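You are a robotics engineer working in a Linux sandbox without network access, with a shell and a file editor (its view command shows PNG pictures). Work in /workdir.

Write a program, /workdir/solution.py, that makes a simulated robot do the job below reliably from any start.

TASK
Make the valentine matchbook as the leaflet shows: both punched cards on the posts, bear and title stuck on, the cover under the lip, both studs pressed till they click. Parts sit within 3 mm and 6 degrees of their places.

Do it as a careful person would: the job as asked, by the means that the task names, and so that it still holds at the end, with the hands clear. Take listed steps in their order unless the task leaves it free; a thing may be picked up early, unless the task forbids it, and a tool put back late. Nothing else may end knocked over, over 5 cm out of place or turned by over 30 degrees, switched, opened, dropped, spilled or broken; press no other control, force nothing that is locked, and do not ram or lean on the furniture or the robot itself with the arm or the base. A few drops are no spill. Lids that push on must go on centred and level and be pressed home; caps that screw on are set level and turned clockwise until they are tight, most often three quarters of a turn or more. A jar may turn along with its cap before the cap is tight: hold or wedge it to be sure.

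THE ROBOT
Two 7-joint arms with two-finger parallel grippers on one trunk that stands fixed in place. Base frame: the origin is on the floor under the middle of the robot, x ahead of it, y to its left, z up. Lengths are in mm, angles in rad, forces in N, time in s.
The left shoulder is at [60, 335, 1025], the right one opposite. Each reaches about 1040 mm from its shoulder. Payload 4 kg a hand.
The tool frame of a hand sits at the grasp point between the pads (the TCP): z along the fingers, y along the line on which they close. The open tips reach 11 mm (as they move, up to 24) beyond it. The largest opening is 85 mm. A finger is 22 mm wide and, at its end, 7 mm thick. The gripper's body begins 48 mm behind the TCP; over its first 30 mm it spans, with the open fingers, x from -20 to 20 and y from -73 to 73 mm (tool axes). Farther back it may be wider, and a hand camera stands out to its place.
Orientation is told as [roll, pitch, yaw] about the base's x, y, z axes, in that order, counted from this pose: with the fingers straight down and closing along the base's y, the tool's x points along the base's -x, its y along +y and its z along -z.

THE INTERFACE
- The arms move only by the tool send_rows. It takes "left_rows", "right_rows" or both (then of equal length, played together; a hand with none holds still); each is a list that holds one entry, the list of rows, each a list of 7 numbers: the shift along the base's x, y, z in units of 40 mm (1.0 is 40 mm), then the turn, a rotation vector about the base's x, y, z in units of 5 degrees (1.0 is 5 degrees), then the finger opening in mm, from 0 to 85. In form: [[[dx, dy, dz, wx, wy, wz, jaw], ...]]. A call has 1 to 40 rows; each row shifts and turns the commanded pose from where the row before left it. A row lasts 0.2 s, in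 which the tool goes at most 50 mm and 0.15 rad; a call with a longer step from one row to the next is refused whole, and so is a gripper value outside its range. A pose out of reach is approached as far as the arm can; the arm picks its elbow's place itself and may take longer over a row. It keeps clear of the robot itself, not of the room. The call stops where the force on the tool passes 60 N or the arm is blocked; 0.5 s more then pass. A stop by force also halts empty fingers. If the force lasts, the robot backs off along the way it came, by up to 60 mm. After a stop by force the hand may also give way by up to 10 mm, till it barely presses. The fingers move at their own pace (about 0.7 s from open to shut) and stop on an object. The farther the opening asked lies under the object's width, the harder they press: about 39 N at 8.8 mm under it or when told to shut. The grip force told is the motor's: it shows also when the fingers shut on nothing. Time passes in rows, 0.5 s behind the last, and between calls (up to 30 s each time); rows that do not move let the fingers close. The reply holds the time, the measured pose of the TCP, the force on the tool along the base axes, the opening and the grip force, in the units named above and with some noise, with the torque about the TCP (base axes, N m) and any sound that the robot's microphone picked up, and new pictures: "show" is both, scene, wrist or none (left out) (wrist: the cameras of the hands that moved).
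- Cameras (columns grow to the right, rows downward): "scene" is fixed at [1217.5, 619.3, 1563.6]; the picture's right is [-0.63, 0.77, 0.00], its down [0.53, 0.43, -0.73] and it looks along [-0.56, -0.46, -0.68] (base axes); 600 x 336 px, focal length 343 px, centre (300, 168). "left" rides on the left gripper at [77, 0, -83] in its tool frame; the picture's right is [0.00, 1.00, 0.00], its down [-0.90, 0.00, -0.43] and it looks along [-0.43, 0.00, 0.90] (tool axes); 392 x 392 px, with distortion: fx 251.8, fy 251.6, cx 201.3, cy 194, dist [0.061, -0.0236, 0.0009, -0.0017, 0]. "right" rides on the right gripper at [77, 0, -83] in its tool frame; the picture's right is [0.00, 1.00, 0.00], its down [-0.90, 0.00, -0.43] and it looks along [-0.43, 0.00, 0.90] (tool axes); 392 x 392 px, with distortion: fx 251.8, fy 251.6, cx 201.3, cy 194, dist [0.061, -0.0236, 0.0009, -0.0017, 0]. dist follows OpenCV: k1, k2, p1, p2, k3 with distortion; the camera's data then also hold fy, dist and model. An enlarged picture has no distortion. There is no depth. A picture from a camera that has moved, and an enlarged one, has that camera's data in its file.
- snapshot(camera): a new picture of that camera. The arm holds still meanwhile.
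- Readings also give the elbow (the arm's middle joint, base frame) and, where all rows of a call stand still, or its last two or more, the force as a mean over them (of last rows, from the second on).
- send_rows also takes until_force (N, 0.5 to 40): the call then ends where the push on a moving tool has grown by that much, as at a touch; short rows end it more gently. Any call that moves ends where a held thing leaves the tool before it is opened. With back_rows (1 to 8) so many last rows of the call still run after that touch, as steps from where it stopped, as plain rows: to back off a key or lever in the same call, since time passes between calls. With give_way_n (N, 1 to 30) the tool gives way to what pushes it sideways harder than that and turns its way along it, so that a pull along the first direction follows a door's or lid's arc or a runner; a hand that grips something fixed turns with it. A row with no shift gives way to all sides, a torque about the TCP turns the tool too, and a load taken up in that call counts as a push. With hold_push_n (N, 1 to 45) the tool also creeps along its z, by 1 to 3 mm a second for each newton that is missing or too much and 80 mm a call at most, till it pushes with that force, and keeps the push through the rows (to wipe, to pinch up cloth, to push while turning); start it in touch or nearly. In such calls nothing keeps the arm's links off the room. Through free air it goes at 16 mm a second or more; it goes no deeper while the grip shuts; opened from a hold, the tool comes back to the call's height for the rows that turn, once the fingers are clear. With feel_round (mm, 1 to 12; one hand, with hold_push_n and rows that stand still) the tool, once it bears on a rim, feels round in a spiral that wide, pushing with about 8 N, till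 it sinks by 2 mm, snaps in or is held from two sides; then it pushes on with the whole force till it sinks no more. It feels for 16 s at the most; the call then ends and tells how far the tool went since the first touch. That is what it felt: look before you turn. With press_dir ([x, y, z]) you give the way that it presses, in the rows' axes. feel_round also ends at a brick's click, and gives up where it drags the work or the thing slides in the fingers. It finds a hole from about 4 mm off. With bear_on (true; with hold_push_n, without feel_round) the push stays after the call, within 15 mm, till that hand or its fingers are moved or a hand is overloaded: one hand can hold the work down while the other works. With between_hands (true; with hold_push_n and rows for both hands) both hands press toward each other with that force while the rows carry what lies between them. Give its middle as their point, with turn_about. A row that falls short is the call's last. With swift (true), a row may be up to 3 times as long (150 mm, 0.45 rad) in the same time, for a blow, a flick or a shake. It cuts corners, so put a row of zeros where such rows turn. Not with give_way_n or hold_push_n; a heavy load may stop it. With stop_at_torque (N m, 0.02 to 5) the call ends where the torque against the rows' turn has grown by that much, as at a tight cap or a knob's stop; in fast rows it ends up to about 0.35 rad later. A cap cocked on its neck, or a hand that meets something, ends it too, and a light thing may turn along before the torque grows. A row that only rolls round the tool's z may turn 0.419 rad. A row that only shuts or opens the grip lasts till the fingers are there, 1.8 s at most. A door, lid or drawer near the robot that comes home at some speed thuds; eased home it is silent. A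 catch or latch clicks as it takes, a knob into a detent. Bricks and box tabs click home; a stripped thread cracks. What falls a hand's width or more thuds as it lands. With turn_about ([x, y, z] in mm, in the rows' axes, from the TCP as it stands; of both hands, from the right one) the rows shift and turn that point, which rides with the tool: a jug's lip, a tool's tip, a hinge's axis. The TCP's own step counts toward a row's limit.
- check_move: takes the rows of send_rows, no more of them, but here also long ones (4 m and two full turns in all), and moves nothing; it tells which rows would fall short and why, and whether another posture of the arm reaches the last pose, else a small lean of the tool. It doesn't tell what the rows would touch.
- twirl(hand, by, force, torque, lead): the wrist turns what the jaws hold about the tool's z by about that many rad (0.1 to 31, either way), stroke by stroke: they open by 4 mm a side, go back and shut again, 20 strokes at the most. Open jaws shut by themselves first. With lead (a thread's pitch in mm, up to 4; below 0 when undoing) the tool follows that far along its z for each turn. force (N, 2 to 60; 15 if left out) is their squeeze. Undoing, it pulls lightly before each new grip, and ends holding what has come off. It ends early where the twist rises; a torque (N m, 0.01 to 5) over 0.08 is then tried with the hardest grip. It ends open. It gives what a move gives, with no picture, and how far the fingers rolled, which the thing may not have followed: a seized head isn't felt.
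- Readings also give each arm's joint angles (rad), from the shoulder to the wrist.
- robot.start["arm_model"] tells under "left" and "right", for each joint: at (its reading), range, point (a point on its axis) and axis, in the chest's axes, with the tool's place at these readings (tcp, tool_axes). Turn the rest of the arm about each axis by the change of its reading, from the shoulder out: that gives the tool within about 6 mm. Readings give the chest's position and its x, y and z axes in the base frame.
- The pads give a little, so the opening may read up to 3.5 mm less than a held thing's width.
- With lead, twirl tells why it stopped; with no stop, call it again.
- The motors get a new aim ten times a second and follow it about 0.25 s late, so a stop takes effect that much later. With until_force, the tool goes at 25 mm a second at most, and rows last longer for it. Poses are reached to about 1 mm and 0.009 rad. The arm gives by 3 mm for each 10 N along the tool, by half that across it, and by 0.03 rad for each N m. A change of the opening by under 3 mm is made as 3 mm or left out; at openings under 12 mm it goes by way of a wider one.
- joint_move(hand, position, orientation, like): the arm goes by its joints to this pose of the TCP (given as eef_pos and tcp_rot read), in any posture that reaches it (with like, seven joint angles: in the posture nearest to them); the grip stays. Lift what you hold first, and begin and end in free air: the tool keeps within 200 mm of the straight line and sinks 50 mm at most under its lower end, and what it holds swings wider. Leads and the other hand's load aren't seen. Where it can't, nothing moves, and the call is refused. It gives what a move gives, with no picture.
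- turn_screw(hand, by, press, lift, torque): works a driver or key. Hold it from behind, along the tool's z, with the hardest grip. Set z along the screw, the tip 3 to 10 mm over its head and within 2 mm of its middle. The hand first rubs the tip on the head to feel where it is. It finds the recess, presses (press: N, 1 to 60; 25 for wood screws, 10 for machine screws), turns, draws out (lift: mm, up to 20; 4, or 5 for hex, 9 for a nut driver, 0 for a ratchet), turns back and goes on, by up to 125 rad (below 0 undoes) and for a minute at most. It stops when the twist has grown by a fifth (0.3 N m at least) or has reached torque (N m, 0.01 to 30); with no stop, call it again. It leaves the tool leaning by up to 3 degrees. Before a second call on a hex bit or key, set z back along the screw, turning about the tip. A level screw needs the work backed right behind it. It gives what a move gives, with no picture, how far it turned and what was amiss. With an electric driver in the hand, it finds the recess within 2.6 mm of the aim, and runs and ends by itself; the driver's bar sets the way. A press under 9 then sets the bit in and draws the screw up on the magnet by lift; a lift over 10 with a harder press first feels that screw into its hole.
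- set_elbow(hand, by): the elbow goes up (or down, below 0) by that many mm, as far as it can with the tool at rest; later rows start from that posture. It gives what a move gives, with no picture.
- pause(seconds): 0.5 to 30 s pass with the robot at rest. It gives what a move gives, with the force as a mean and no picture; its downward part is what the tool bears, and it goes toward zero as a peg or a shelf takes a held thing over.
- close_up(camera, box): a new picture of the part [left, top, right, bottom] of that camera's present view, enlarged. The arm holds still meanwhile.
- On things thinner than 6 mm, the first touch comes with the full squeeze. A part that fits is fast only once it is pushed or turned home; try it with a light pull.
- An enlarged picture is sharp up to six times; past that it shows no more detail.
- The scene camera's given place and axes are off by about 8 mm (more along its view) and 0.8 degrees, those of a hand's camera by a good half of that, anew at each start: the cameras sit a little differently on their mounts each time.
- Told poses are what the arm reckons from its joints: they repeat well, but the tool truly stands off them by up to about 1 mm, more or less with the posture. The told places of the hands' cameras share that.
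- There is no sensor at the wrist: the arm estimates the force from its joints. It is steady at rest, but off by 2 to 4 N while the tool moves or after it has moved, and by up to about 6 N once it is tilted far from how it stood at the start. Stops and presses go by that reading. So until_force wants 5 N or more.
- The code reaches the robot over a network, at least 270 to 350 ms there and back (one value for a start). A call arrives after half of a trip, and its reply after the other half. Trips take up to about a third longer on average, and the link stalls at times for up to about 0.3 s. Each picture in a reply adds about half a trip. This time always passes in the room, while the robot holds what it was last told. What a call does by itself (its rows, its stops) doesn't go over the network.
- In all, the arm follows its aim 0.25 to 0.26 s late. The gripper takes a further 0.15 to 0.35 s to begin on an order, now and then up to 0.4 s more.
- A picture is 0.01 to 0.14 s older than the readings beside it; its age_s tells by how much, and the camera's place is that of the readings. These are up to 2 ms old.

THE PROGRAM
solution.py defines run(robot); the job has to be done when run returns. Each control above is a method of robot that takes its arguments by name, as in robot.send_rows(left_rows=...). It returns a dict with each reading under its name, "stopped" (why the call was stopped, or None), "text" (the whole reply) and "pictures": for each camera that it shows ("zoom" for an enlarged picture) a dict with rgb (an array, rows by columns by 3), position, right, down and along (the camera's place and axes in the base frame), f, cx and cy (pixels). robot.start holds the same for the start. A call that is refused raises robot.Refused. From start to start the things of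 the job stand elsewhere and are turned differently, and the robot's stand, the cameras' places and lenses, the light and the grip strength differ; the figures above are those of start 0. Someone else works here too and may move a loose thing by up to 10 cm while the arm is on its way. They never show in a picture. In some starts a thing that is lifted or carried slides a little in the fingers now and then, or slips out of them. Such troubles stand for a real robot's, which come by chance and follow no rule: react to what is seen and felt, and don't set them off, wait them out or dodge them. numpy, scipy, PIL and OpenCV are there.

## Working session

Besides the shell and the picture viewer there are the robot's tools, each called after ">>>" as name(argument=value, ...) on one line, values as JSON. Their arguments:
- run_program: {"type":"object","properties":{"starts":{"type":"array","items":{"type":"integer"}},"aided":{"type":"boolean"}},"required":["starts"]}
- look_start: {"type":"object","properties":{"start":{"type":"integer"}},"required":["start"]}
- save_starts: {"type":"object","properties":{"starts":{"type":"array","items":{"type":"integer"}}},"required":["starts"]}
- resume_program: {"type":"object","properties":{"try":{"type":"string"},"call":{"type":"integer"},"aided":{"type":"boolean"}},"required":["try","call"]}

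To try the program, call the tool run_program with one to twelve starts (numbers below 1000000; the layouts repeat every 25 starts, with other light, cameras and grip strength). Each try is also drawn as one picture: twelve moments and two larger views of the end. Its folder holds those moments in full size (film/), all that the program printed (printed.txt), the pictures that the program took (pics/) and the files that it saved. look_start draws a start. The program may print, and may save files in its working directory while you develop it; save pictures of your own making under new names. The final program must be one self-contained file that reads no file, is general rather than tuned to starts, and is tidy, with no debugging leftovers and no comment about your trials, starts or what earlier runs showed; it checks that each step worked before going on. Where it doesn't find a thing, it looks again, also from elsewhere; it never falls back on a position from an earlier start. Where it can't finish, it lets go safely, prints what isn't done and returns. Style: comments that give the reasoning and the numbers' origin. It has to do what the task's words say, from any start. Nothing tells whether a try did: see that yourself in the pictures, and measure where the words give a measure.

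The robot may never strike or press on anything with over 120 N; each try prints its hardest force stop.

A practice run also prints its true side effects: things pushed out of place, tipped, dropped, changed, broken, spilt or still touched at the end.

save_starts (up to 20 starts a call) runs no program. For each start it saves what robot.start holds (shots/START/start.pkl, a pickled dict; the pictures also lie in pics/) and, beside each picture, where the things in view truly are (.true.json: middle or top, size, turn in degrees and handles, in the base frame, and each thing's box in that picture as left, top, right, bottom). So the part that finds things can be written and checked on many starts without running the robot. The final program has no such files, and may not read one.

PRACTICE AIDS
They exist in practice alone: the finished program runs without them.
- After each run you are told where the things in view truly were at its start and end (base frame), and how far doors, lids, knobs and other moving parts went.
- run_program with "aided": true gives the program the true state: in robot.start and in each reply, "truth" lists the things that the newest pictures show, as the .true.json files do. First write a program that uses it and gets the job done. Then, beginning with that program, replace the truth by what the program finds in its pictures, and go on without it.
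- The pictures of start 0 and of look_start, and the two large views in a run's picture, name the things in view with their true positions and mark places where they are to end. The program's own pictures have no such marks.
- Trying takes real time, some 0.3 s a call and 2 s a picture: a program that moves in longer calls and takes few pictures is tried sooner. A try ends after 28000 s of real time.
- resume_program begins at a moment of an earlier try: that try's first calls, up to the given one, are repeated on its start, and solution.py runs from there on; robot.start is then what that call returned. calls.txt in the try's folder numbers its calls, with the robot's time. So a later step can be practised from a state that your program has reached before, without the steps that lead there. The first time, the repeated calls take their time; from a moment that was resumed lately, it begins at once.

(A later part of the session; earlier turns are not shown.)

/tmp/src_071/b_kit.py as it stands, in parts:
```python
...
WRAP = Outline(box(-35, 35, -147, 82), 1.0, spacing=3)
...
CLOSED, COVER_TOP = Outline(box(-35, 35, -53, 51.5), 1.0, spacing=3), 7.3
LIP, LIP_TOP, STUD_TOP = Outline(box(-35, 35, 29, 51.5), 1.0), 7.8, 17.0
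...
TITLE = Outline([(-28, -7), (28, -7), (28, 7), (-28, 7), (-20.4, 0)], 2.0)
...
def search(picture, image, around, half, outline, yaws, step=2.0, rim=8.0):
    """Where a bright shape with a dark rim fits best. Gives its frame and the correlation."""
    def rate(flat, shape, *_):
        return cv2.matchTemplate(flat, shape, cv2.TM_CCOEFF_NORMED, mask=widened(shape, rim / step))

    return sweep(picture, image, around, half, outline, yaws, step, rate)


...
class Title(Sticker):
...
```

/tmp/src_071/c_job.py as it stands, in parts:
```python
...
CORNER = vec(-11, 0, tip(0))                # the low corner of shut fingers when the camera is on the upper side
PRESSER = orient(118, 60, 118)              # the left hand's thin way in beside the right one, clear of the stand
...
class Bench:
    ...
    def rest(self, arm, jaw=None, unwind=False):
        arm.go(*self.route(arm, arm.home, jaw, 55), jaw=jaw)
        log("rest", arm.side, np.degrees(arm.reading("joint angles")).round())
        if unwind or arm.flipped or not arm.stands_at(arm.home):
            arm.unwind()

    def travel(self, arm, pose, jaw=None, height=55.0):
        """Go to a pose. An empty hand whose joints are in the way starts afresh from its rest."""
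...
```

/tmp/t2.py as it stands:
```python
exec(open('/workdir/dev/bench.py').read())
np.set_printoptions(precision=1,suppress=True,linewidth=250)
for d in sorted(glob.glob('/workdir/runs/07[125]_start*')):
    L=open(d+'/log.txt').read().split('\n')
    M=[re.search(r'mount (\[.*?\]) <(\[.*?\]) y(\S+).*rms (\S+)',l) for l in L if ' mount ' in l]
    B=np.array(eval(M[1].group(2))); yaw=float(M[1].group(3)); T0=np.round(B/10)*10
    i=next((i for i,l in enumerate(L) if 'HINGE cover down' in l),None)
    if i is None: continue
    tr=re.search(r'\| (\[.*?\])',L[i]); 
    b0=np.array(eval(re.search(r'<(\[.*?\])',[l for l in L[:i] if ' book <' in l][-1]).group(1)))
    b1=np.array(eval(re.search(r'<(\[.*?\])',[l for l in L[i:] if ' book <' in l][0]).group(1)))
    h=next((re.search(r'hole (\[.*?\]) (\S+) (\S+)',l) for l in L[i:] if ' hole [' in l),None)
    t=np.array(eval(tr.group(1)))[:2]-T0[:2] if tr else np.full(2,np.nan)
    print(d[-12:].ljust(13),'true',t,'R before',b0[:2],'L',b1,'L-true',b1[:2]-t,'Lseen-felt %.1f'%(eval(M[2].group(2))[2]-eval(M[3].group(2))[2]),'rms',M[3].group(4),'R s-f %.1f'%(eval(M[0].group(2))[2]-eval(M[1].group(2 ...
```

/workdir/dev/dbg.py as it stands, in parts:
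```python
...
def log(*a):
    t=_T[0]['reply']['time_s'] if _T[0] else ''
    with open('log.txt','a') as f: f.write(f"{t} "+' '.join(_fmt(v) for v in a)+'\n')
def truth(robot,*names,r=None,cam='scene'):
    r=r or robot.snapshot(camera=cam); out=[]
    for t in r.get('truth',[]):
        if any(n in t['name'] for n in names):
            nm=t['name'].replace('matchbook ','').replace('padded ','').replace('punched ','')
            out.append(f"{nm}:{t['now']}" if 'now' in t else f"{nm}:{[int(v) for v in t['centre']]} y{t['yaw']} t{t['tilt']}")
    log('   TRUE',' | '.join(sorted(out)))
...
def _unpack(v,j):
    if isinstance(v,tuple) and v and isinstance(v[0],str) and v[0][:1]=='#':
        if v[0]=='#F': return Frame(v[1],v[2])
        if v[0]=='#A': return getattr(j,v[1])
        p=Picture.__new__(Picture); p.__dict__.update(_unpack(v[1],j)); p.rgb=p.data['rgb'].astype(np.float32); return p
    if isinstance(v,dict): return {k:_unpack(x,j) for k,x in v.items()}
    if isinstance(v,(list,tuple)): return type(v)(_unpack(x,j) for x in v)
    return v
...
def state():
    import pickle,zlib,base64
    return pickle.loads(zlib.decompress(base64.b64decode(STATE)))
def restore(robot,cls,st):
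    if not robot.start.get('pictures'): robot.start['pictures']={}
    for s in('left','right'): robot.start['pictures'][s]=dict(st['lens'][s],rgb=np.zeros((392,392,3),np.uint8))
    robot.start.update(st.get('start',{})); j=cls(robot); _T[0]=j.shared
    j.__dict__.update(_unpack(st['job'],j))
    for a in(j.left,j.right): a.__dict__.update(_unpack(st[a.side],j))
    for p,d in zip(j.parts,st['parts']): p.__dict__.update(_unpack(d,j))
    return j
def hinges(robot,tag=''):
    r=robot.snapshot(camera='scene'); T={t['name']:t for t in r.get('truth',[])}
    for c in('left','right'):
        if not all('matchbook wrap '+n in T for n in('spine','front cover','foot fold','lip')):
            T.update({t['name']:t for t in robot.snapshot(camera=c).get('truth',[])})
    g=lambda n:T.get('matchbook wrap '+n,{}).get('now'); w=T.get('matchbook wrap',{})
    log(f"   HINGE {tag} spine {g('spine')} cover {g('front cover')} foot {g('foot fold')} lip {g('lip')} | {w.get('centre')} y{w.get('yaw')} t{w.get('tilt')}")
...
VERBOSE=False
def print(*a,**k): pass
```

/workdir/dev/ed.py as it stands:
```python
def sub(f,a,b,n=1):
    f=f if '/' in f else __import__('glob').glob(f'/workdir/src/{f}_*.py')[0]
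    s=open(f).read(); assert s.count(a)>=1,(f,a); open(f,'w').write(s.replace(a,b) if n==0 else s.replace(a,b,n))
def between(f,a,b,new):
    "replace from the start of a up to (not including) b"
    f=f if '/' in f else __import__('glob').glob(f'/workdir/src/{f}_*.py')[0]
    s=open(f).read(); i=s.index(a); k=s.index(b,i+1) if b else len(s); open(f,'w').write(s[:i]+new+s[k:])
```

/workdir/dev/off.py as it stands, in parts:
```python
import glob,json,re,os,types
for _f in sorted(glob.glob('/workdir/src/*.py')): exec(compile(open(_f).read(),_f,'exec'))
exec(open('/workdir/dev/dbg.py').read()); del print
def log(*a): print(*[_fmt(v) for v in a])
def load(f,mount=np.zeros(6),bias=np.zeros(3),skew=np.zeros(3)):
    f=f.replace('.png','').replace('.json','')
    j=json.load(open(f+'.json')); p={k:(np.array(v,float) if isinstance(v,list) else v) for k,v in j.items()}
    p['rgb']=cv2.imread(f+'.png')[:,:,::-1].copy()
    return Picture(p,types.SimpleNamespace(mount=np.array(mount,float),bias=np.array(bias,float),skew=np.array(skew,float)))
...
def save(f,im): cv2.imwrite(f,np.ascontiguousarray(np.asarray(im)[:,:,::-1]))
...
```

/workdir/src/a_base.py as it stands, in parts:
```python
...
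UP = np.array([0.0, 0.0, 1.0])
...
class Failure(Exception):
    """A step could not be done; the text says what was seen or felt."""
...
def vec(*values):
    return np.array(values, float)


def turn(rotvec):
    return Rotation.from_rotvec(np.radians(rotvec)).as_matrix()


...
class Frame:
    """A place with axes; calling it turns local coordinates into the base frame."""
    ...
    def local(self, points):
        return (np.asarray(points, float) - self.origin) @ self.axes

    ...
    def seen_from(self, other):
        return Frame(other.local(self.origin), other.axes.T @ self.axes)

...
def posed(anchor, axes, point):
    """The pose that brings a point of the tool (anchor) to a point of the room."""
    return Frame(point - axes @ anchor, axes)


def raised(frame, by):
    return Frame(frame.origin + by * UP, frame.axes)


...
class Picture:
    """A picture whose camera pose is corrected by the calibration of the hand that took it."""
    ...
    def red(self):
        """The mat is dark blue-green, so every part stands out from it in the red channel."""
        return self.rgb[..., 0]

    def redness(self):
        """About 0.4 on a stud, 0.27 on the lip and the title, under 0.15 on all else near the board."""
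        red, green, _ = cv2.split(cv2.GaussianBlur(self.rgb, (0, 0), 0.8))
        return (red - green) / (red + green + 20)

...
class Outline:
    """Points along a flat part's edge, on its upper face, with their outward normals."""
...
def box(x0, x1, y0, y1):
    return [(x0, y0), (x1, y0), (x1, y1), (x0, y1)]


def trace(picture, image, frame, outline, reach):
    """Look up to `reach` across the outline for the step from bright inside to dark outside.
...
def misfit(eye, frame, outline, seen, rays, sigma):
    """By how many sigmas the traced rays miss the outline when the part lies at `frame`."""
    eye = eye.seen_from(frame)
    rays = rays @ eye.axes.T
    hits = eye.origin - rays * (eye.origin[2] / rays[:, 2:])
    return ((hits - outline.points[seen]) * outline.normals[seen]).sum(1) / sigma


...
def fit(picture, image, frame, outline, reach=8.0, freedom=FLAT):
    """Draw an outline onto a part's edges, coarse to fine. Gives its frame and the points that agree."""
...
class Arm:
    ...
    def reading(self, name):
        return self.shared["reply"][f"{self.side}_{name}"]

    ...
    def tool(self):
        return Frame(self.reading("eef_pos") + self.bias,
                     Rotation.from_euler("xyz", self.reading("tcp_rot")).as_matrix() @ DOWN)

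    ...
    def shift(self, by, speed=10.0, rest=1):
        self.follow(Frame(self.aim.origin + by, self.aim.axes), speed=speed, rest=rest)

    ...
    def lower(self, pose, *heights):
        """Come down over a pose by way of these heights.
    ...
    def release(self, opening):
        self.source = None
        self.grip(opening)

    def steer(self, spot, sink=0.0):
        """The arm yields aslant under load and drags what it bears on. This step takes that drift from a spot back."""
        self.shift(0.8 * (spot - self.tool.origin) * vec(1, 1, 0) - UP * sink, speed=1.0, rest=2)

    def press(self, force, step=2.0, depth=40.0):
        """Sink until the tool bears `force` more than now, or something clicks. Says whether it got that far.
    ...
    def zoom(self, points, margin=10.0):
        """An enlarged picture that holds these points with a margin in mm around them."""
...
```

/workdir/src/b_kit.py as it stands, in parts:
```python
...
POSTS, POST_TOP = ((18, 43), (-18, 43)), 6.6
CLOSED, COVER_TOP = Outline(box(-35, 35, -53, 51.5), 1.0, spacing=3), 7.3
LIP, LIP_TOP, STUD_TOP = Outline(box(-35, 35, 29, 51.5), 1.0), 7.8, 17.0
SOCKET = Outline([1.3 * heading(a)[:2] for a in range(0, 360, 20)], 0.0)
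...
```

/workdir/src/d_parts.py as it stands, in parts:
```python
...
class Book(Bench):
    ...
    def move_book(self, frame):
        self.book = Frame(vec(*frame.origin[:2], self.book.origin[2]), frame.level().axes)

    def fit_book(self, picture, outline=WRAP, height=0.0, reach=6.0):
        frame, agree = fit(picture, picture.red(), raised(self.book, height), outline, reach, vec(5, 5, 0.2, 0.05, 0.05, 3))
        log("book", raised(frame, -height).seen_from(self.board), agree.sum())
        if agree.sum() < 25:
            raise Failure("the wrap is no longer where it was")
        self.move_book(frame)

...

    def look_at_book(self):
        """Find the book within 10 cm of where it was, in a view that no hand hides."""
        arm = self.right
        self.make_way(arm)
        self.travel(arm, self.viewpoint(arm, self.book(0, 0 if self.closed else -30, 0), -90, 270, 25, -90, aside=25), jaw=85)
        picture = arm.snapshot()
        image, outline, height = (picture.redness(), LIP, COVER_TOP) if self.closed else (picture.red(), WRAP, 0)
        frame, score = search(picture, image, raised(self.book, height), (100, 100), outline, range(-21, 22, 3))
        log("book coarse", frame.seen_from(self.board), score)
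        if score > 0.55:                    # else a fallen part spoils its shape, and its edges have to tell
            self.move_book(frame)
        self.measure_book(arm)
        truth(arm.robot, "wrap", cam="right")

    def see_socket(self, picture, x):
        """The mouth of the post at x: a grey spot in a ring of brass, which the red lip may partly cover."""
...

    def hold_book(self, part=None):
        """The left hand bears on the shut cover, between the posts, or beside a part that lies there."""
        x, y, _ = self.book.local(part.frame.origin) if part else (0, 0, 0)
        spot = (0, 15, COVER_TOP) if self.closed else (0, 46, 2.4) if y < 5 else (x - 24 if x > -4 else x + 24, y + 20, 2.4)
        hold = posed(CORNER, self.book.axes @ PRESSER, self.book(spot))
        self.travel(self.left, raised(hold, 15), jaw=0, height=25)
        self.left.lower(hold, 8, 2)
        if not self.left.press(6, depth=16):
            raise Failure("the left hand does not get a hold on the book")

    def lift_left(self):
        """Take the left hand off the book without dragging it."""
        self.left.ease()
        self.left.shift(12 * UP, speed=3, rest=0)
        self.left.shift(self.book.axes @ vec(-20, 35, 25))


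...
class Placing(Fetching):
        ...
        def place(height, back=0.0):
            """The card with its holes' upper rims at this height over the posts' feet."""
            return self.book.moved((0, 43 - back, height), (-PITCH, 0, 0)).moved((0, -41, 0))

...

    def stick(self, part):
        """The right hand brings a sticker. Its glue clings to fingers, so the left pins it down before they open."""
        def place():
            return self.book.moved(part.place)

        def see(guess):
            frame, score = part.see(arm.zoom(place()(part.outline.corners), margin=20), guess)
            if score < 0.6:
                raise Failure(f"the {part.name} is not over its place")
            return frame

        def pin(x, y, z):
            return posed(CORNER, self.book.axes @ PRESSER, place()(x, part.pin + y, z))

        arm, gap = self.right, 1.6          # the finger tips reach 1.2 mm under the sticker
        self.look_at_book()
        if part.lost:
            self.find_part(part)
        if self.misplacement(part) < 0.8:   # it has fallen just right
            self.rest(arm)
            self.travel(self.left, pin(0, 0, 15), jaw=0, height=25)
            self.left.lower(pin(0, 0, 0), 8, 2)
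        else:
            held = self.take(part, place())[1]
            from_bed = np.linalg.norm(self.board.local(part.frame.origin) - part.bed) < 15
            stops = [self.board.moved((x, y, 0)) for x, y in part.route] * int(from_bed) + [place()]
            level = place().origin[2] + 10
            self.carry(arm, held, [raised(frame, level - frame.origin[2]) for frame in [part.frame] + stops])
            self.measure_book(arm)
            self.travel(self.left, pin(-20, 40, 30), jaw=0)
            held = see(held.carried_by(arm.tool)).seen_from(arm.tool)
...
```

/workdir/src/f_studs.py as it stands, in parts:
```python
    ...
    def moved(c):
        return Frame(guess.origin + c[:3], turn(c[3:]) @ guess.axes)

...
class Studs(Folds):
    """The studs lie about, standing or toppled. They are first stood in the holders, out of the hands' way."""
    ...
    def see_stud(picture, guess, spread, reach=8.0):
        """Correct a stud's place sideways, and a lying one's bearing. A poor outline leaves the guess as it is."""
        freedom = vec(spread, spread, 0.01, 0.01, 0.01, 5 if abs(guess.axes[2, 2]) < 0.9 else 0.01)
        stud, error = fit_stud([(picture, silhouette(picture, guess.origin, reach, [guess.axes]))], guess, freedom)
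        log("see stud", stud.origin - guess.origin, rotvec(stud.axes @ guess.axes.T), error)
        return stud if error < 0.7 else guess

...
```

```bash
cd /workdir; python3 - <<'E'
import glob,re
for d in sorted(glob.glob('runs/0[67]*_start*')):
    try: L=open(d+'/log.txt').read()
    except: continue
    if 'DONE' not in L: continue
    i=L.rfind('CHECKPOINT stud2'); T=L[i:] if i>=0 else L
    s=re.findall(r'wrap spine:([\d.]+)',T); e=re.findall(r'HINGE end spine ([\d.]+)',T)
    p=re.findall(r'pinned (\[.*?\]) (\[.*?\])',T); q=re.findall(r'pressed (\[.*?\]) (\[.*?\])',T)
    b=re.findall(r'book <\[(.*?)\]',T)
    print(d[5:],s[:1],e,p[-1:] ,q[-1:],[x.split(',')[1] for x in b])
E
sed -n '/def stick/,$p' /tmp/src_071/d_parts.py | tail -28
```

```text
066_start68 ['88.1'] ['86.8'] [('[-0.04, 3.33, 1.28]', '[-0.9, 0.8, 5.7]')] [('[0.09, 3.3, -0.79]', '[-1.0, 0.6, 6.6]')] [' 3.4', ' 1.61', ' 1.72', ' 1.4', ' 1.9', ' 1.89', ' 2.83']
066_start69 ['88.6'] ['82.8'] [('[-0.07, 3.06, 1.57]', '[0.0, 0.3, 5.7]')] [('[-0.14, 2.7, -0.69]', '[0.2, -1.4, 8.3]')] [' 7.27', ' 7.37', ' 7.59', ' 7.33', ' 7.12', ' 6.13', ' 7.38', ' 7.79', ' 6.81']
067_start62 ['86.6'] ['84.4'] [('[-0.22, 2.63, 1.4]', '[1.5, 0.5, 4.1]')] [('[0.13, 2.41, -0.66]', '[1.1, 1.3, 5.4]')] [' 2.07', ' 2.19', ' 2.24', ' 0.89', ' 0.32', ' 2.36', ' 2.3', ' 3.05', ' 3.04']
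067_start63 ['87.7'] ['88.7'] [('[0.15, 3.13, 0.82]', '[-0.2, -0.9, 2.7]')] [('[0.09, 3.43, -0.37]', '[-1.2, 0.1, 5.9]')] [' 1.39', ' 1.11', ' 1.4', ' 1.59', ' 0.53', ' 1.08', ' 1.55']
067_start66 ['86.9'] ['86.5'] [('[0.26, 2.96, 0.74]', '[0.2, -2.1, 4.7]')] [('[0.37, 2.62, -0.63]', '[-0.4, -2.1, 5.9]')] [' 4.47', ' 4.38', ' 4.33', ' 4.67', ' 4.65', ' 4.37', ' 4.54', ' 4.15', ' 4.07']
068_start64 ['85.9'] ['80.8'] [('[-0.1, 3.54, 1.37]', '[-0.3, -0.4, 6.0]')] [('[0.27, 3.29, -0.46]', '[0.4, 0.3, 5.1]')] [' 6.26', ' 7.35', ' 5.95']
069_start67 ['87.7'] ['83.7'] [('[0.91, 2.92, 0.21]', '[-2.5, 0.5, 5.7]')] [('[1.23, 2.66, -0.51]', '[-0.5, -1.1, 7.6]')] [' 2.25', ' 2.22', ' 2.23', ' 2.24']
070_start70 ['87.6'] ['89.1'] [('[0.48, 4.17, 0.2]', '[1.1, 1.3, 6.5]')] [('[0.89, 4.06, -0.95]', '[2.7, 0.6, 9.6]')] [' 0.78', ' 2.24', ' 1.15', ' 0.92', ' 1.7', ' 2.43']
071_start76 ['86.8'] ['74.0'] [('[-0.07, 2.46, 0.19]', '[1.1, 1.2, 5.4]')] [('[-0.16, 2.12, -1.18]', '[3.1, 0.5, 7.7]')] [' 2.23', ' 0.78', ' 1.48']
071_start77 ['88.7'] ['98.5'] [('[-0.35, 2.76, 0.71]', '[-0.9, 4.0, 3.4]')] [('[-0.04, 3.36, -1.31]', '[2.4, 3.4, 5.0]')] [' 2.8', ' 1.52', ' 0.1']
071_start79 ['87.1'] ['87.3'] [('[0.06, 2.95, 1.6]', '[0.7, 5.6, 6.9]')] [('[0.29, 3.03, -0.24]', '[0.3, 5.6, 8.6]')] [' 0.92', ' 1.18', ' 0.26']
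071_start81 ['88.2'] ['86.4'] [('[0.04, 2.9, 0.79]', '[-2.7, 0.3, 6.9]')] [('[0.43, 2.63, -0.63]', '[-1.1, -1.2, 9.3]')] [' 0.29', ' 0.85', ' -0.01']
071_start82 ['87.1'] ['84.3'] [('[0.03, 3.16, 1.53]', '[-0.9, 2.2, 3.2]')] [('[0.21, 3.05, -0.17]', '[-1.3, 1.6, 1.0]')] [' 5.04', ' 3.71', ' 4.09']
071_start84 ['87.4'] ['90.5'] [('[-0.38, 3.71, 1.95]', '[-1.4, -1.5, 3.7]')] [('[-0.15, 3.83, -0.48]', '[-0.4, -0.5, 3.7]')] [' 3.44', ' 3.89', ' 1.99']
071_start85 ['86.7'] ['87.3'] [('[0.28, 2.93, 0.99]', '[0.8, 0.1, 6.7]')] [('[0.77, 3.27, -0.33]', '[2.3, -0.4, 7.8]')] [' 1.23', ' 1.27', ' 1.13']
071_start86 ['89.1'] ['82.6'] [('[-0.05, 3.32, 1.41]', '[-1.7, 1.1, 5.9]')] [('[-0.17, 2.94, -0.51]', '[-1.5, -0.8, 7.7]')] [' 0.51', ' 0.63', ' 0.62']
072_start75 ['86.4'] ['85.4'] [('[0.16, 2.81, 1.74]', '[-0.7, -1.6, 3.0]')] [('[0.12, 2.78, -0.22]', '[-1.0, 0.8, 1.2]')] [' 2.97', ' 3.76', ' 3.2']
072_start78 ['87.5'] ['86.3'] [('[-0.44, 2.67, 1.16]', '[-1.1, 1.3, 7.7]')] [('[-0.26, 2.77, -0.51]', '[-1.0, 1.1, 8.0]')] [' 4.5', ' 3.38', ' 4.19']
072_start80 ['87.2'] ['83.5'] [('[-0.1, 3.39, 1.22]', '[-1.8, 0.8, 5.3]')] [('[0.28, 3.23, -0.82]', '[-0.8, -0.1, 6.3]')] [' 0.66', ' 0.78', ' 0.66']
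072_start83 ['88.3'] ['82.7'] [('[-0.47, 3.14, 1.47]', '[1.7, -4.8, 6.4]')] [('[-0.39, 2.96, -0.45]', '[2.6, -7.0, 7.0]')] [' 5.68', ' 4.74', ' 4.59']
072_start87 ['86.9'] ['77.4'] [('[0.58, 3.13, 1.29]', '[-0.6, 1.1, 6.7]')] [('[0.6, 2.87, -0.66]', '[-0.2, -1.4, 6.5]')] [' 1.42', ' 2.22', ' 2.1']
072_start88 ['86.6'] ['82.6'] [('[-0.21, 2.91, 2.13]', '[2.7, 0.1, 8.6]')] [('[-0.01, 2.91, -0.27]', '[3.4, 0.0, 7.4]')] [' 3.89', ' 2.8', ' 1.84']
072_start89 ['88.0'] ['86.2'] [('[0.52, 2.61, 0.8]', '[-2.1, 3.2, 8.7]')] [('[0.59, 2.32, -0.73]', '[-1.7, 1.8, 10.1]')] [' 3.07', ' 3.04', ' 2.67']
072_start90 ['88.8'] ['88.6'] [('[0.51, 2.86, 0.95]', '[3.1, 0.4, 5.1]')] [('[0.68, 2.55, -0.38]', '[4.7, -0.9, 7.2]')] [' 1.19', ' 1.84', ' 1.1']
073_start87 ['86.9'] ['87.5'] [('[-0.6, 3.49, 1.62]', '[-0.2, -0.2, 5.8]')] [('[-0.31, 3.46, -0.4]', '[0.3, -0.7, 5.1]')] [' 2.61', ' 1.71', ' 0.47']
074_start87 ['86.9'] ['85.1'] [('[-0.06, 3.31, 1.46]', '[-1.7, -0.7, 6.2]')] [('[0.42, 3.2, -0.91]', '[0.4, -1.4, 6.6]')] [' 1.18', ' 2.04', ' 1.83']
075_start100 ['88.1'] ['88.4'] [('[0.19, 3.12, 1.25]', '[-0.7, -0.9, 4.4]')] [('[0.54, 2.65, -0.48]', '[0.2, -1.9, 5.2]')] [' 3.74', ' 3.9', ' 3.3']
075_start102 ['86.7'] ['82.6'] [('[0.23, 2.7, 0.84]', '[0.0, 0.7, 9.5]')] [('[0.47, 2.57, -0.83]', '[2.0, -0.5, 9.2]')] [' -0.08', ' -0.39', ' -1.25']
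075_start103 ['88.3'] ['88.1'] [('[-0.01, 3.25, 1.49]', '[-3.1, 4.4, 6.3]')] [('[0.28, 3.27, -0.23]', '[-2.1, 4.1, 6.0]')] [' 1.59', ' 1.63', ' 1.01']
075_start104 ['87.2'] ['86.1'] [('[0.36, 2.8, 1.7]', '[0.0, 1.5, 3.9]')] [('[0.94, 3.18, -0.3]', '[0.3, 0.4, 3.6]')] [' 2.89', ' 2.88', ' 1.38']
075_start105 ['87.0'] ['65.2'] [('[-0.32, 2.89, 1.23]', '[1.3, 1.4, 5.6]')] [('[-0.33, 1.53, -1.56]', '[0.1, -0.6, 7.2]')] [' 0.64', ' 1.14', ' 1.83']
075_start106 ['89.6'] ['91.9'] [('[-0.06, 3.44, 0.95]', '[-0.4, 2.9, 2.8]')] [('[-0.03, 2.87, -0.8]', '[0.8, 1.0, 4.0]')] [' 1.93', ' 1.4', ' 2.56']
075_start91 ['86.5'] ['83.0'] [('[0.37, 3.18, 1.37]', '[0.6, 3.3, 2.5]')] [('[0.84, 2.57, -0.7]', '[0.2, 2.9, 3.6]')] [' 13.56', ' 12.81', ' 13.14']
075_start92 ['89.6'] ['89.2'] [('[0.35, 3.61, 0.85]', '[-1.2, -1.6, 3.3]')] [('[-0.05, 2.84, -0.7]', '[-1.3, -2.2, 5.7]')] [' 1.9', ' 0.94', ' 2.6']
075_start93 ['89.8'] ['91.7'] [('[0.3, 2.7, 1.32]', '[0.3, 1.5, 6.1]')] [('[0.32, 2.84, -0.64]', '[0.5, 2.2, 6.3]')] [' 1.19', ' 1.47', ' -0.62']
075_start94 ['87.3'] ['85.7'] [('[0.07, 3.26, 1.66]', '[-3.3, -1.0, 7.4]')] [('[0.15, 3.61, -0.08]', '[-1.5, -2.5, 8.9]')] [' 3.78', ' 3.73', ' 3.14']
076_start105 ['87.0'] ['74.4'] [('[0.22, 3.01, 0.78]', '[0.9, -0.4, 5.9]')] [('[0.24, 2.85, -0.87]', '[2.9, -1.3, 5.5]')] [' 0.58', ' 1.03', ' -0.25']
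077_start105 ['87.0'] ['73.5'] [('[-0.51, 2.23, 0.93]', '[0.3, 0.1, 7.9]')] [('[-0.94, 1.68, -1.04]', '[0.3, -2.3, 7.1]')] [' 0.58', ' -0.33', ' 1.26']
            level = place().origin[2] + 10
            self.carry(arm, held, [raised(frame, level - frame.origin[2]) for frame in [part.frame] + stops])
            self.measure_book(arm)
            self.travel(self.left, pin(-20, 40, 30), jaw=0)
            held = see(held.carried_by(arm.tool)).seen_from(arm.tool)
            arm.lower(carrying(held, place()), 8, 4, gap)
            log("lowered", place().local(held.carried_by(arm.tool).origin), arm.reading("ft_force"))
            self.left.lower(pin(0, 0, gap), 12, 2)
        self.left.press(4, step=1)
        log("pinned", place().local(self.left.tool(CORNER)), self.left.reading("ft_force"), arm.reading("ft_force"))
        spot, holding = self.left.tool.origin, arm.source is not None
        if holding:                         # the open fingers keep the book down, should the sticker cling to the left one
            arm.release(part.width + 7)
            arm.shift(-1.5 * UP, speed=1)
        self.left.steer(spot)
        self.left.press(3, step=1)
        for _ in range(4):                  # the cover goes along with the finger, and each millimetre skews its spine by 8 degrees
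            if np.linalg.norm((self.left.tool.origin - spot)[:2]) > 0.4:
                self.left.steer(spot)
        log("pressed", place().local(self.left.tool(CORNER)), self.left.reading("ft_force"))
        self.lift_left()
        log("stripper", arm.reading("ft_force"), place().local(arm.tool(-11, 0, tip(arm.jaw))))
        if holding:
            arm.shift(self.book.axes @ vec(0, -10, 25), speed=5)
        self.look_at_book()
        part.frame, part.lost = see(place()), False
        if self.misplacement(part) > 1:     # pulling it off again would spoil the book
            print(f"not done: the {part.name} has stuck a little off its place")
```

```bash
cd /workdir; ls runs/077_start105/pics | tail -8; python3 - <<'E'
from PIL import Image
import glob
fs=sorted(glob.glob('/workdir/runs/077_start105/pics/*zoom.png'))
print(fs)
ims=[Image.open(f).convert('RGB') for f in (fs[0],fs[2],fs[-2])]
print([i.size for i in ims])
W=sum(i.size[0] for i in ims); o=Image.new('RGB',(W,ims[0].size[1])); x=0
for i in ims: o.paste(i,(x,0)); x+=i.size[0]
o.save('/tmp/m.png')
E
```

```text
448_right.json
448_right.png
449_zoom.json
449_zoom.png
450_right.json
450_right.png
451_scene.json
451_scene.png
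['/workdir/runs/077_start105/pics/392_zoom.png', '/workdir/runs/077_start105/pics/395_zoom.png', '/workdir/runs/077_start105/pics/403_zoom.png', '/workdir/runs/077_start105/pics/406_zoom.png', '/workdir/runs/077_start105/pics/447_zoom.png', '/workdir/runs/077_start105/pics/449_zoom.png']
[(392, 392), (392, 392), (392, 392)]
```

View /tmp/m.png

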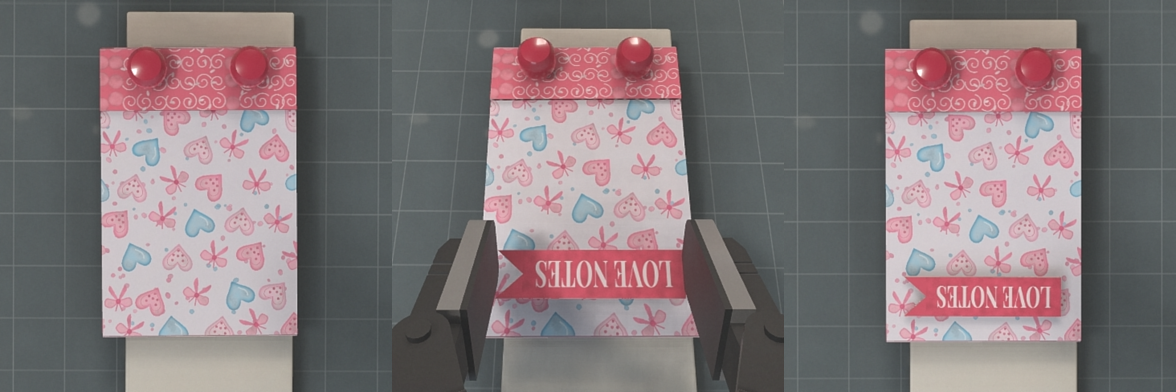

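```bash
cd /workdir; cat dev/bench.py | head -40; cat runs/077_start105/pics/447_zoom.json | head -c 900; cat > dev/t_spine.py <<'E'
import glob,re,json,pickle,zlib,sys,types,numpy as np
from PIL import Image
src=''.join(open(f).read() for f in sorted(glob.glob('/workdir/src/*.py')))+open('/workdir/dev/dbg.py').read()
G={}; exec(src.replace('def print(*a,**k): pass',''),G); globals().update({k:v for k,v in G.items() if k!='print' and not k.startswith('__')})
G['log']=lambda *a:None
C2=Outline(box(-35,35,-52,51.5),1.0,spacing=3)
for d in sorted(glob.glob('/workdir/runs/0[67]*_start*')):
    f=glob.glob(d+'/s*_title.st')
    if not f: continue
    L=open(d+'/log.txt').read(); e=re.findall(r'HINGE end spine ([\d.]+)',L)
    st=pickle.loads(zlib.decompress(open(f[-1],'rb').read()))
    j=types.SimpleNamespace(left=None,right=None)
    job=_unpack(st['job'],j); arm=types.SimpleNamespace(**_unpack(st['right'],j))
    z=sorted(glob.glob(d+'/pics/*zoom.png'),key=lambda s:int(s.split('/')[-1].split('_')[0]))
    if len(z)<2: continue
    data=json.load(open(z[-2][:-3]+'json')); data={k:(np.array(v) if isinstance(v,list) else v) for k,v in data.items()}
    data['rgb']=np.array(Image.open(z[-2]).convert('RGB'))
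    p=Picture(data,arm); book=job['book']
    lip=fit(p,p.redness(),raised(book,COVER_TOP),LIP,4)[0]
    fr=fit(p,p.red(),lip,C2,2.5,vec(5,0.01,0.2,0.05,0.05,3))[0]
    out=[]
    for im in (p.rgb[...,2],p.red()):
        seen,rays,_=trace(p,im,fr,C2,3.5)
        m=misfit(p.eye,fr,C2,seen,rays,1)[C2.normals[seen,1]<0]
        out+=[f'{np.median(m):5.2f} n{len(m):2d} sd{np.percentile(m,75)-np.percentile(m,25):.2f}']
    print(d[-13:],e,f'expect {7*np.cos(np.radians(float(e[0]))):5.2f}',out,'lip-vs-book',book.local(lip.origin).round(2), round(fr.yaw-lip.yaw,2))
E
python3 dev/t_spine.py
```

```text
exec(open('/workdir/dev/off.py').read())
import pickle,zlib
def job_from(f):
    st=pickle.loads(zlib.decompress(open(f,'rb').read()))
    r={'pictures':{'left':{},'right':{}}}
    for s in('left','right'): r.update({s+'_eef_pos':np.zeros(3),s+'_tcp_rot':np.zeros(3)})
    return restore(types.SimpleNamespace(start=r),Matchbook,st)
def cases(pattern):
    "run dir, time, part name, true centre, yaw, tile files, found files"
    for d in sorted(glob.glob('/workdir/runs/'+pattern)):
        L=open(d+'/log.txt').read().split('\n'); tiles=sorted(glob.glob(d+'/k*_tile.pkl')); T=[float(f.split('/k')[-1].split('_')[0]) for f in tiles]
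        for i,l in enumerate(L):
            m=re.match(r'([\d.]+) spotted (blue card|pink card|bear|title)',l)
            if not m: continue
            t=float(m.group(1)); k=T.index(t)
            tr=next((x for x in (re.search(m.group(2)+r' ?(?:sticker)?:(\[.*?\]) y(\S+) t(\d+)',q) for q in L[i:i+14]) if x),None)
            if not tr: continue
            sts=[f for f in sorted(glob.glob(d+'/s*.st')) if float(f.split('/s')[-1].split('_')[0])<=t]
            fo=[f for f in sorted(glob.glob(d+'/k*_found.pkl')) if t<float(f.split('/k')[-1].split('_')[0])<t+18]
            yield d,t,m.group(2),np.array(eval(tr.group(1)),float),float(tr.group(2)),tiles[k-3:k+1],fo,sts[-1]
def zoom_at(d,t,j,side='right'):
    Z=[float(c.split()[1]) for c in open(d+'/calls.txt') if 'close_up' in c]
    F=sorted(glob.glob(d+'/pics/*_zoom.png'),key=lambda f:int(f.split('/')[-1].split('_')[0])); a=getattr(j,side)
    return load(F[sum(z<=t for z in Z)],a.mount,a.bias,a.skew)
def pics(d,kind,t,n=1,side='right',j=None):
    "the last n pictures of this kind up to time t"
    C=[c.split() for c in open(d+'/calls.txt') if 'close_up' in c or 'snapshot' in c]
    F=sorted([f for f in glob.glob(d+'/pics/*.png') if not f.split('/')[-1].startswith('000_')],key=lambda f:int(f.split('/')[-1].split('_')[0]))
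    assert len(F)==len(C),(len(F),len(C))
    a=getattr(j,side)
    return [load(f,a.mount,a.bias,a.skew) for f in [f for f,c in zip(F,C) if float(c[1])<=t+.7 and f.endswith(f'_{kind}.png')][-n:]]
def job_at(d,t):
    return job_from([f for f in sorted(glob.glob(d+'/s*.st')) if float(f.split('/s')[-1].split('_')[0])<=t][-1])
{"position": [636.3, -80.3, 1036.3], "right": [1.0, 0.005, 0.003], "down": [0.005, -1.0, 0.008], "along": [0.0031, -0.008, -1.0], "f": 761.7, "cx": 184.6, "cy": 193.1, "age_s": 0.09}s/066_start68 ['86.8'] expect  0.39 ['-0.51 n18 sd0.06', '-0.52 n16 sd0.11'] lip-vs-book [-0.51 -1.53  7.3 ] -0.03
s/066_start69 ['82.8'] expect  0.88 ['-0.01 n17 sd0.11', ' 0.04 n18 sd0.21'] lip-vs-book [-0.47 -0.85  7.3 ] -0.08
s/067_start62 ['84.4'] expect  0.68 ['-0.37 n16 sd0.15', '-0.30 n14 sd0.11'] lip-vs-book [-0.46 -1.31  7.3 ] -0.0
s/067_start63 ['88.7'] expect  0.16 ['-0.52 n19 sd0.30', '-0.48 n16 sd0.17'] lip-vs-book [-0.31 -1.47  7.3 ] -0.12
s/067_start66 ['86.5'] expect  0.43 ['-0.43 n21 sd0.11', '-0.40 n19 sd0.18'] lip-vs-book [-0.41 -1.43  7.3 ] -0.12
s/068_start64 ['80.8'] expect  1.12 [' 0.22 n15 sd0.14', ' 0.30 n 7 sd0.93'] lip-vs-book [-0.31 -0.28  7.3 ] -0.19
s/069_start67 ['83.7'] expect  0.77 ['-0.13 n18 sd0.18', '-0.10 n17 sd0.20'] lip-vs-book [-0.33 -1.1   7.3 ] -0.2
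s/070_start70 ['89.1'] expect  0.11 ['-1.01 n19 sd0.20', '-0.98 n16 sd0.09'] lip-vs-book [-0.21 -1.99  7.3 ] -0.31
s/071_start76 ['74.0'] expect  1.93 [' 0.85 n17 sd0.15', ' 0.88 n12 sd0.31'] lip-vs-book [-0.53 -0.08  7.3 ] 0.09
s/071_start77 ['98.5'] expect -1.03 ['-2.05 n20 sd0.19', '-2.00 n18 sd0.13'] lip-vs-book [-0.42 -0.28  7.3 ] -0.05
s/071_start79 ['87.3'] expect  0.33 ['-0.79 n14 sd0.15', '-0.53 n 6 sd0.39'] lip-vs-book [-0.46 -0.13  7.3 ] -0.21
s/071_start81 ['86.4'] expect  0.44 ['-0.56 n15 sd0.17', '-0.29 n 6 sd0.47'] lip-vs-book [-0.35  0.14  7.3 ] -0.12
s/071_start82 ['84.3'] expect  0.70 ['-0.22 n19 sd0.12', '-0.16 n18 sd0.22'] lip-vs-book [-0.34 -1.1   7.3 ] -0.18
s/071_start84 ['90.5'] expect -0.06 ['-1.07 n18 sd0.13', '-1.02 n17 sd0.09'] lip-vs-book [-0.26 -0.23  7.3 ] -0.18
s/071_start85 ['87.3'] expect  0.33 ['-0.62 n20 sd0.13', '-0.54 n18 sd0.06'] lip-vs-book [-0.39 -1.58  7.3 ] -0.17
s/071_start86 ['82.6'] expect  0.90 ['-0.04 n15 sd0.19', ' 0.00 n 7 sd0.93'] lip-vs-book [-0.57 -0.07  7.3 ] 0.07
s/072_start75 ['85.4'] expect  0.56 ['-0.46 n11 sd0.29', '-0.11 n 5 sd0.44'] lip-vs-book [-0.39 -0.32  7.3 ] -0.06
s/072_start78 ['86.3'] expect  0.45 ['-0.48 n18 sd0.20', '-0.44 n14 sd0.16'] lip-vs-book [-0.45 -1.47  7.3 ] -0.05
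s/072_start80 ['83.5'] expect  0.79 ['-0.23 n18 sd0.16', '-0.19 n17 sd0.18'] lip-vs-book [-0.48 -1.18  7.3 ] -0.0
s/072_start83 ['82.7'] expect  0.89 ['-0.01 n18 sd0.17', ' 0.11 n17 sd0.09'] lip-vs-book [-0.35 -0.77  7.3 ] -0.12
s/072_start87 ['77.4'] expect  1.53 [' 0.53 n16 sd0.23', ' 0.66 n14 sd0.28'] lip-vs-book [-0.39 -0.21  7.3 ] -0.1
s/072_start88 ['82.6'] expect  0.90 ['-0.09 n18 sd0.04', '-0.04 n15 sd0.13'] lip-vs-book [-0.5  -0.99  7.3 ] -0.1
s/072_start89 ['86.2'] expect  0.46 ['-0.70 n19 sd0.19', '-0.58 n16 sd0.16'] lip-vs-book [-0.2  -1.62  7.3 ] -0.18
s/072_start90 ['88.6'] expect  0.17 ['-0.91 n12 sd0.22', '-0.53 n 4 sd0.14'] lip-vs-book [-0.31 -0.11  7.3 ] -0.16
s/073_start87 ['87.5'] expect  0.31 ['-0.72 n15 sd0.26', '-0.68 n 8 sd0.35'] lip-vs-book [-0.51 -0.24  7.3 ] 0.04
s/074_start87 ['85.1'] expect  0.60 ['-0.31 n14 sd0.08', '-0.27 n10 sd0.27'] lip-vs-book [-0.57 -0.25  7.3 ] 0.07
/075_start100 ['88.4'] expect  0.20 ['-0.76 n20 sd0.25', '-0.72 n18 sd0.18'] lip-vs-book [-0.43 -1.79  7.3 ] 0.02
/075_start102 ['82.6'] expect  0.90 ['-0.10 n18 sd0.12', '-0.05 n20 sd0.18'] lip-vs-book [-0.31 -1.06  7.3 ] -0.19
/075_start103 ['88.1'] expect  0.23 ['-0.74 n22 sd0.15', '-0.71 n20 sd0.17'] lip-vs-book [-0.37 -1.71  7.3 ] -0.15
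/075_start104 ['86.1'] expect  0.48 ['-0.55 n19 sd0.18', '-0.52 n18 sd0.26'] lip-vs-book [-0.43 -1.54  7.3 ] -0.06
/075_start105 ['65.2'] expect  2.94 [' 1.77 n20 sd0.17', ' 1.80 n21 sd0.15'] lip-vs-book [-0.57  0.75  7.3 ] 0.18
/075_start106 ['91.9'] expect -0.23 ['-0.96 n 3 sd0.08', '-0.94 n 3 sd0.07'] lip-vs-book [-0.48 -0.18  7.3 ] -0.03
s/075_start91 ['83.0'] expect  0.85 [' 0.06 n18 sd0.16', ' 0.10 n14 sd0.16'] lip-vs-book [-0.62 -0.25  7.3 ] 0.1
s/075_start92 ['89.2'] expect  0.10 ['-0.95 n19 sd0.18', '-0.88 n15 sd0.16'] lip-vs-book [-0.35 -1.95  7.3 ] -0.1
s/075_start93 ['91.7'] expect -0.21 ['-1.30 n16 sd0.14', '-1.15 n 8 sd0.43'] lip-vs-book [-0.41  0.15  7.3 ] -0.09
s/075_start94 ['85.7'] expect  0.52 ['-0.47 n11 sd0.35', '-0.20 n 6 sd0.48'] lip-vs-book [-0.4  -0.19  7.3 ] -0.03
/076_start105 ['74.4'] expect  1.88 [' 0.77 n22 sd0.20', ' 0.85 n20 sd0.18'] lip-vs-book [-0.55 -0.09  7.3 ] 0.21
/077_start105 ['73.5'] expect  1.99 [' 0.82 n19 sd0.13', ' 0.89 n20 sd0.09'] lip-vs-book [-0.52 -0.11  7.3 ] 0.05
```

```bash
cd /workdir; python3 - <<'E'
import re
s=open('dev/t_spine.py').read()
i=s.index('    out=[]')
s=s[:i]+'''    stu=[]
    for x in(18,-18):
        g=Frame(fr(x,43,11.7-COVER_TOP))
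        try: stu.append(fr.local(Studs.see_stud(p,g,5).origin))
        except Failure: pass
    title=Title("title", TITLE, bed=(-60, -265), place=(0, -35, 9), hold=0, pin=3, route=[]); title.__dict__.update(_unpack(st['parts'][3],types.SimpleNamespace(left=arm,right=arm)))
    t=title.see(p,fr.moved((0,-35,9-COVER_TOP)))[0]
    T=L[L.rfind('CHECKPOINT title'):]
    tt=eval(re.search(r'title sticker:(\\[.*?\\])',T).group(1)); w=eval(re.search(r'\\| (\\[.*?\\]) y',T[T.index('HINGE'):]).group(1)); wy=float(re.search(r'\\] y(\\S+) t',T[T.index('HINGE'):]).group(1))
    ss=[eval(q) for q in re.findall(r'stud:(\\[.*?\\])',T)]
    W=Frame(w,turn((wy+180)*UP))
    R.append(np.r_[np.mean(stu,0)[:2],fr.local(t.origin)[:2],W.local(tt)[:2],W.local(np.mean(ss,0))[:2]])
    print(d[-13:],R[-1].round(2))
print('stud seen, title seen, title true, stud true',np.nanmean(R,0).round(2))
'''
open('/tmp/t2.py','w').write(s.replace("for d in sorted","R=[]\nfor d in sorted",1))
E
python3 /tmp/t2.py | tail -12; grep -o '"[a-z_]*"' shots/0/pics/000_scene.true.json 2>/dev/null | sort | uniq -c
```

```text
s/066_start68 [ -0.11  43.36   0.   -34.5    0.61 -34.99   0.24  43.51]
s/066_start69 [ -0.07  43.99  -0.5  -33.5   -0.41 -34.01   0.25  43.01]
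s/067_start62 [ -0.24  43.58  -0.5  -34.    -0.61 -34.99   0.75  42.99]
s/067_start63 [ -0.05  43.29  -0.5  -33.5    0.   -34.    -0.    43.  ]
s/067_start66 [  0.05  43.68   0.   -33.5    0.59 -33.99   0.24  43.51]
s/068_start64 [ 2.000e-02  4.403e+01  5.000e-01 -3.500e+01  2.200e-01 -3.501e+01
 -5.200e-01  4.351e+01]
s/069_start67 [  0.05  43.22   0.5  -34.     0.59 -33.99  -0.76  43.49]
s/070_start70 [  0.06  43.63   0.   -34.    -0.39 -35.01  -0.74  42.49]
s/071_start76 [ -0.2   43.54  -0.5  -36.     0.   -37.     0.    43.  ]
      4 "axis"
      9 "box"
     12 "centre"
      8 "foot_top_z"
      2 "handles"
      4 "moves"
     12 "name"
      4 "now"
      4 "pivot"
      4 "shut_open"
      8 "size"
      1 "things"
      8 "tilt"
      1 "time_s"
      4 "turns"
      8 "yaw"Traceback (most recent call last):
  File "/tmp/t2.py", line 30, in <module>
    tt=eval(re.search(r'title sticker:(\[.*?\])',T).group(1)); w=eval(re.search(r'\| (\[.*?\]) y',T[T.index('HINGE'):]).group(1)); wy=float(re.search(r'\] y(\S+) t',T[T.index('HINGE'):]).group(1))
                                                                      ^^^^^^^^^^^^^^^^^^^^^^^^^^^^^^^^^^^^^^^^^^^^^^^^^^^^^^^
AttributeError: 'NoneType' object has no attribute 'group'
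```

View /workdir/start0/pics/000_scene.png

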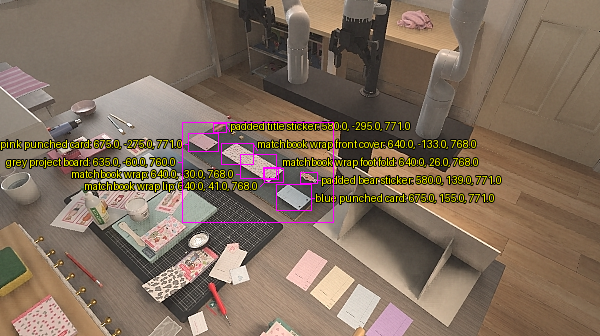

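```bash
cd /workdir; cp -r src /tmp/src_079; python3 - <<'E'
import sys; sys.path.insert(0,'dev')
from ed import *
sub('b','CLOSED, COVER_TOP = Outline(box(-35, 35, -53, 51.5), 1.0, spacing=3), 7.3','CLOSED, COVER_TOP = Outline(box(-35, 35, -51.5, 51), 1.0, spacing=3), 7.3')
sub('b','Outline(box(-35, 35, 29, 51.5), 1.0)','Outline(box(-35, 35, 28.5, 51), 1.0)')
between('d','    def fit_book(','    def look_at_book(','''    def fit_book(self, picture):
        outline, frame, reach, along = WRAP, self.book, 6, 5
        if self.closed:                     # its cover may be skewed, so the red lip alone tells the place along y
            frame = fit(picture, picture.redness(), raised(self.book, COVER_TOP), LIP, 4)[0]
            outline, reach, along = CLOSED, 2.5, 0.01
        frame, agree = fit(picture, picture.red(), frame, outline, reach, vec(5, along, 0.2, 0.05, 0.05, 3))
        log("book", frame.seen_from(self.board), agree.sum())
        if agree.sum() < 25:
            raise Failure("the wrap is no longer where it was")
        self.move_book(frame)

    def measure_book(self, arm):
        """From where the hand stands. Gives the picture."""
        picture = arm.zoom(self.book((CLOSED if self.closed else WRAP).corners), margin=20)
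        self.fit_book(picture)
        return picture

''')
sub('d','''        self.measure_book(arm)
        truth(arm.robot, "wrap", cam="right")
''','''        truth(arm.robot, "wrap", cam="right")
        return self.measure_book(arm)
''')
between('d','    def hold_book(','    def lift_left(','''    def bear_on(self, spot, force, step=1.0):
        """The left hand comes down on a spot of the book and stays there."""
        pose = posed(CORNER, self.book.axes @ PRESSER, self.book(spot))
        self.travel(self.left, raised(pose, 15), jaw=0, height=25)
        self.left.lower(pose, 8, 2)
        if not self.left.press(force, step, depth=16):
            raise Failure("the left hand does not get a hold on the book")

    def hold_book(self, part=None):
        """On the shut cover, between the posts, or beside a part that lies there."""
        x, y, _ = self.book.local(part.frame.origin) if part else (0, 0, 0)
        beside = (x - 24 if x > -4 else x + 24, y + 20, 2.4)
        self.bear_on((0, 15, COVER_TOP) if self.closed else (0, 46, 2.4) if y < 5 else beside, 6, step=2)

''')
sub('d','''    def stick(self, part):''','''    def square_spine(self):
        """The shut cover goes along with a finger that bears on it, and each millimetre skews the spine by 8 degrees."""
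        for _ in range(4):
            picture, cover = self.look_at_book(), raised(self.book, COVER_TOP)
            seen, rays, _ = trace(picture, picture.rgb[..., 2], cover, CLOSED, 4.5)     # it is bluer than plinth and mat
            overhangs = misfit(picture.eye, cover, CLOSED, seen, rays, 1)[CLOSED.normals[seen, 1] < 0]
            log("skew", np.median(overhangs), len(overhangs))
            if len(overhangs) < 5 or abs(np.median(overhangs)) < 0.8:
                return
            self.bear_on((0, -20, COVER_TOP), 3)
            log("bears", self.book.local(self.left.tool(CORNER)), self.left.reading("ft_force")); hinges(self.left.robot, "bears")
            self.left.shift(np.median(overhangs) * self.book.axes[:, 1], speed=0.5, rest=2)
            log("dragged", self.book.local(self.left.tool(CORNER)), self.left.reading("ft_force")); hinges(self.left.robot, "dragged")
            self.lift_left()

    def stick(self, part):''')
sub('d','''            self.rest(arm)
            self.travel(self.left, pin(0, 0, 15), jaw=0, height=25)
            self.left.lower(pin(0, 0, 0), 8, 2)
''','''            self.rest(arm)
            self.bear_on(part.place + (0, part.pin, 0), 4)
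''')
between('d','            self.left.lower(pin(0, 0, gap), 12, 2)','        self.look_at_book()\n        part.frame, part.lost = see','''            self.left.lower(pin(0, 0, gap), 12, 2)
            self.left.press(4, step=1)
        log("pinned", place().local(self.left.tool(CORNER)), self.left.reading("ft_force"), arm.reading("ft_force"))
        spot, holding = self.left.tool.origin, arm.source is not None
        if holding:                         # the open fingers keep the book down, should the sticker cling to the left one
            arm.release(part.width + 7)
            arm.shift(-1.5 * UP, speed=1)
        self.left.steer(spot)
        self.left.press(3, step=1)
        log("pressed", place().local(self.left.tool(CORNER)), self.left.reading("ft_force"))
        self.lift_left()
        if holding:
            arm.shift(self.book.axes @ vec(0, -10, 25), speed=5)
        if self.closed:
            self.square_spine()
''')
E
grep -n "fit_book(" src/*.py; sed -n '/def stick/,$p' src/d_parts.py | tail -36
cat > dev/e9.py <<'E'
def job(robot):
    st=state(); j=restore(robot,Matchbook,st); self=j
    part=j.parts[3]; arm=j.right; left=j.left
    j.stick(part)
    for by in (-3,2.5,-1.5,-2):
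        log('SKEWING',by)
        j.bear_on((0,-20,COVER_TOP),3); left.shift(by*j.book.axes[:,1],speed=0.5,rest=2); j.lift_left()
        j.square_spine()
    truth(robot,'title','press stud',cam='right'); hinges(robot,'end')
E
dev/build.sh dev/e9.py 075_start105 stud2
```

```text
src/d_parts.py:37:    def fit_book(self, picture):
src/d_parts.py:51:        self.fit_book(picture)
src/d_parts.py:83:        self.fit_book(picture)
src/d_parts.py:336:        self.fit_book(picture)
src/e_folds.py:44:        self.fit_book(right.zoom(self.book(WRAP.corners)))
        self.look_at_book()
        if part.lost:
            self.find_part(part)
        if self.misplacement(part) < 0.8:   # it has fallen just right
            self.rest(arm)
            self.bear_on(part.place + (0, part.pin, 0), 4)
        else:
            held = self.take(part, place())[1]
            from_bed = np.linalg.norm(self.board.local(part.frame.origin) - part.bed) < 15
            stops = [self.board.moved((x, y, 0)) for x, y in part.route] * int(from_bed) + [place()]
            level = place().origin[2] + 10
            self.carry(arm, held, [raised(frame, level - frame.origin[2]) for frame in [part.frame] + stops])
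            self.measure_book(arm)
            self.travel(self.left, pin(-20, 40, 30), jaw=0)
            held = see(held.carried_by(arm.tool)).seen_from(arm.tool)
            arm.lower(carrying(held, place()), 8, 4, gap)
            log("lowered", place().local(held.carried_by(arm.tool).origin), arm.reading("ft_force"))
            self.left.lower(pin(0, 0, gap), 12, 2)
            self.left.press(4, step=1)
        log("pinned", place().local(self.left.tool(CORNER)), self.left.reading("ft_force"), arm.reading("ft_force"))
        spot, holding = self.left.tool.origin, arm.source is not None
        if holding:                         # the open fingers keep the book down, should the sticker cling to the left one
            arm.release(part.width + 7)
            arm.shift(-1.5 * UP, speed=1)
        self.left.steer(spot)
        self.left.press(3, step=1)
        log("pressed", place().local(self.left.tool(CORNER)), self.left.reading("ft_force"))
        self.lift_left()
        if holding:
            arm.shift(self.book.axes @ vec(0, -10, 25), speed=5)
        if self.closed:
            self.square_spine()
        self.look_at_book()
        part.frame, part.lost = see(place()), False
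        if self.misplacement(part) > 1:     # pulling it off again would spoil the book
            print(f"not done: the {part.name} has stuck a little off its place")
/workdir/runs/075_start105/s0707.8_stud2.st 339 707.8 s send_rows
```

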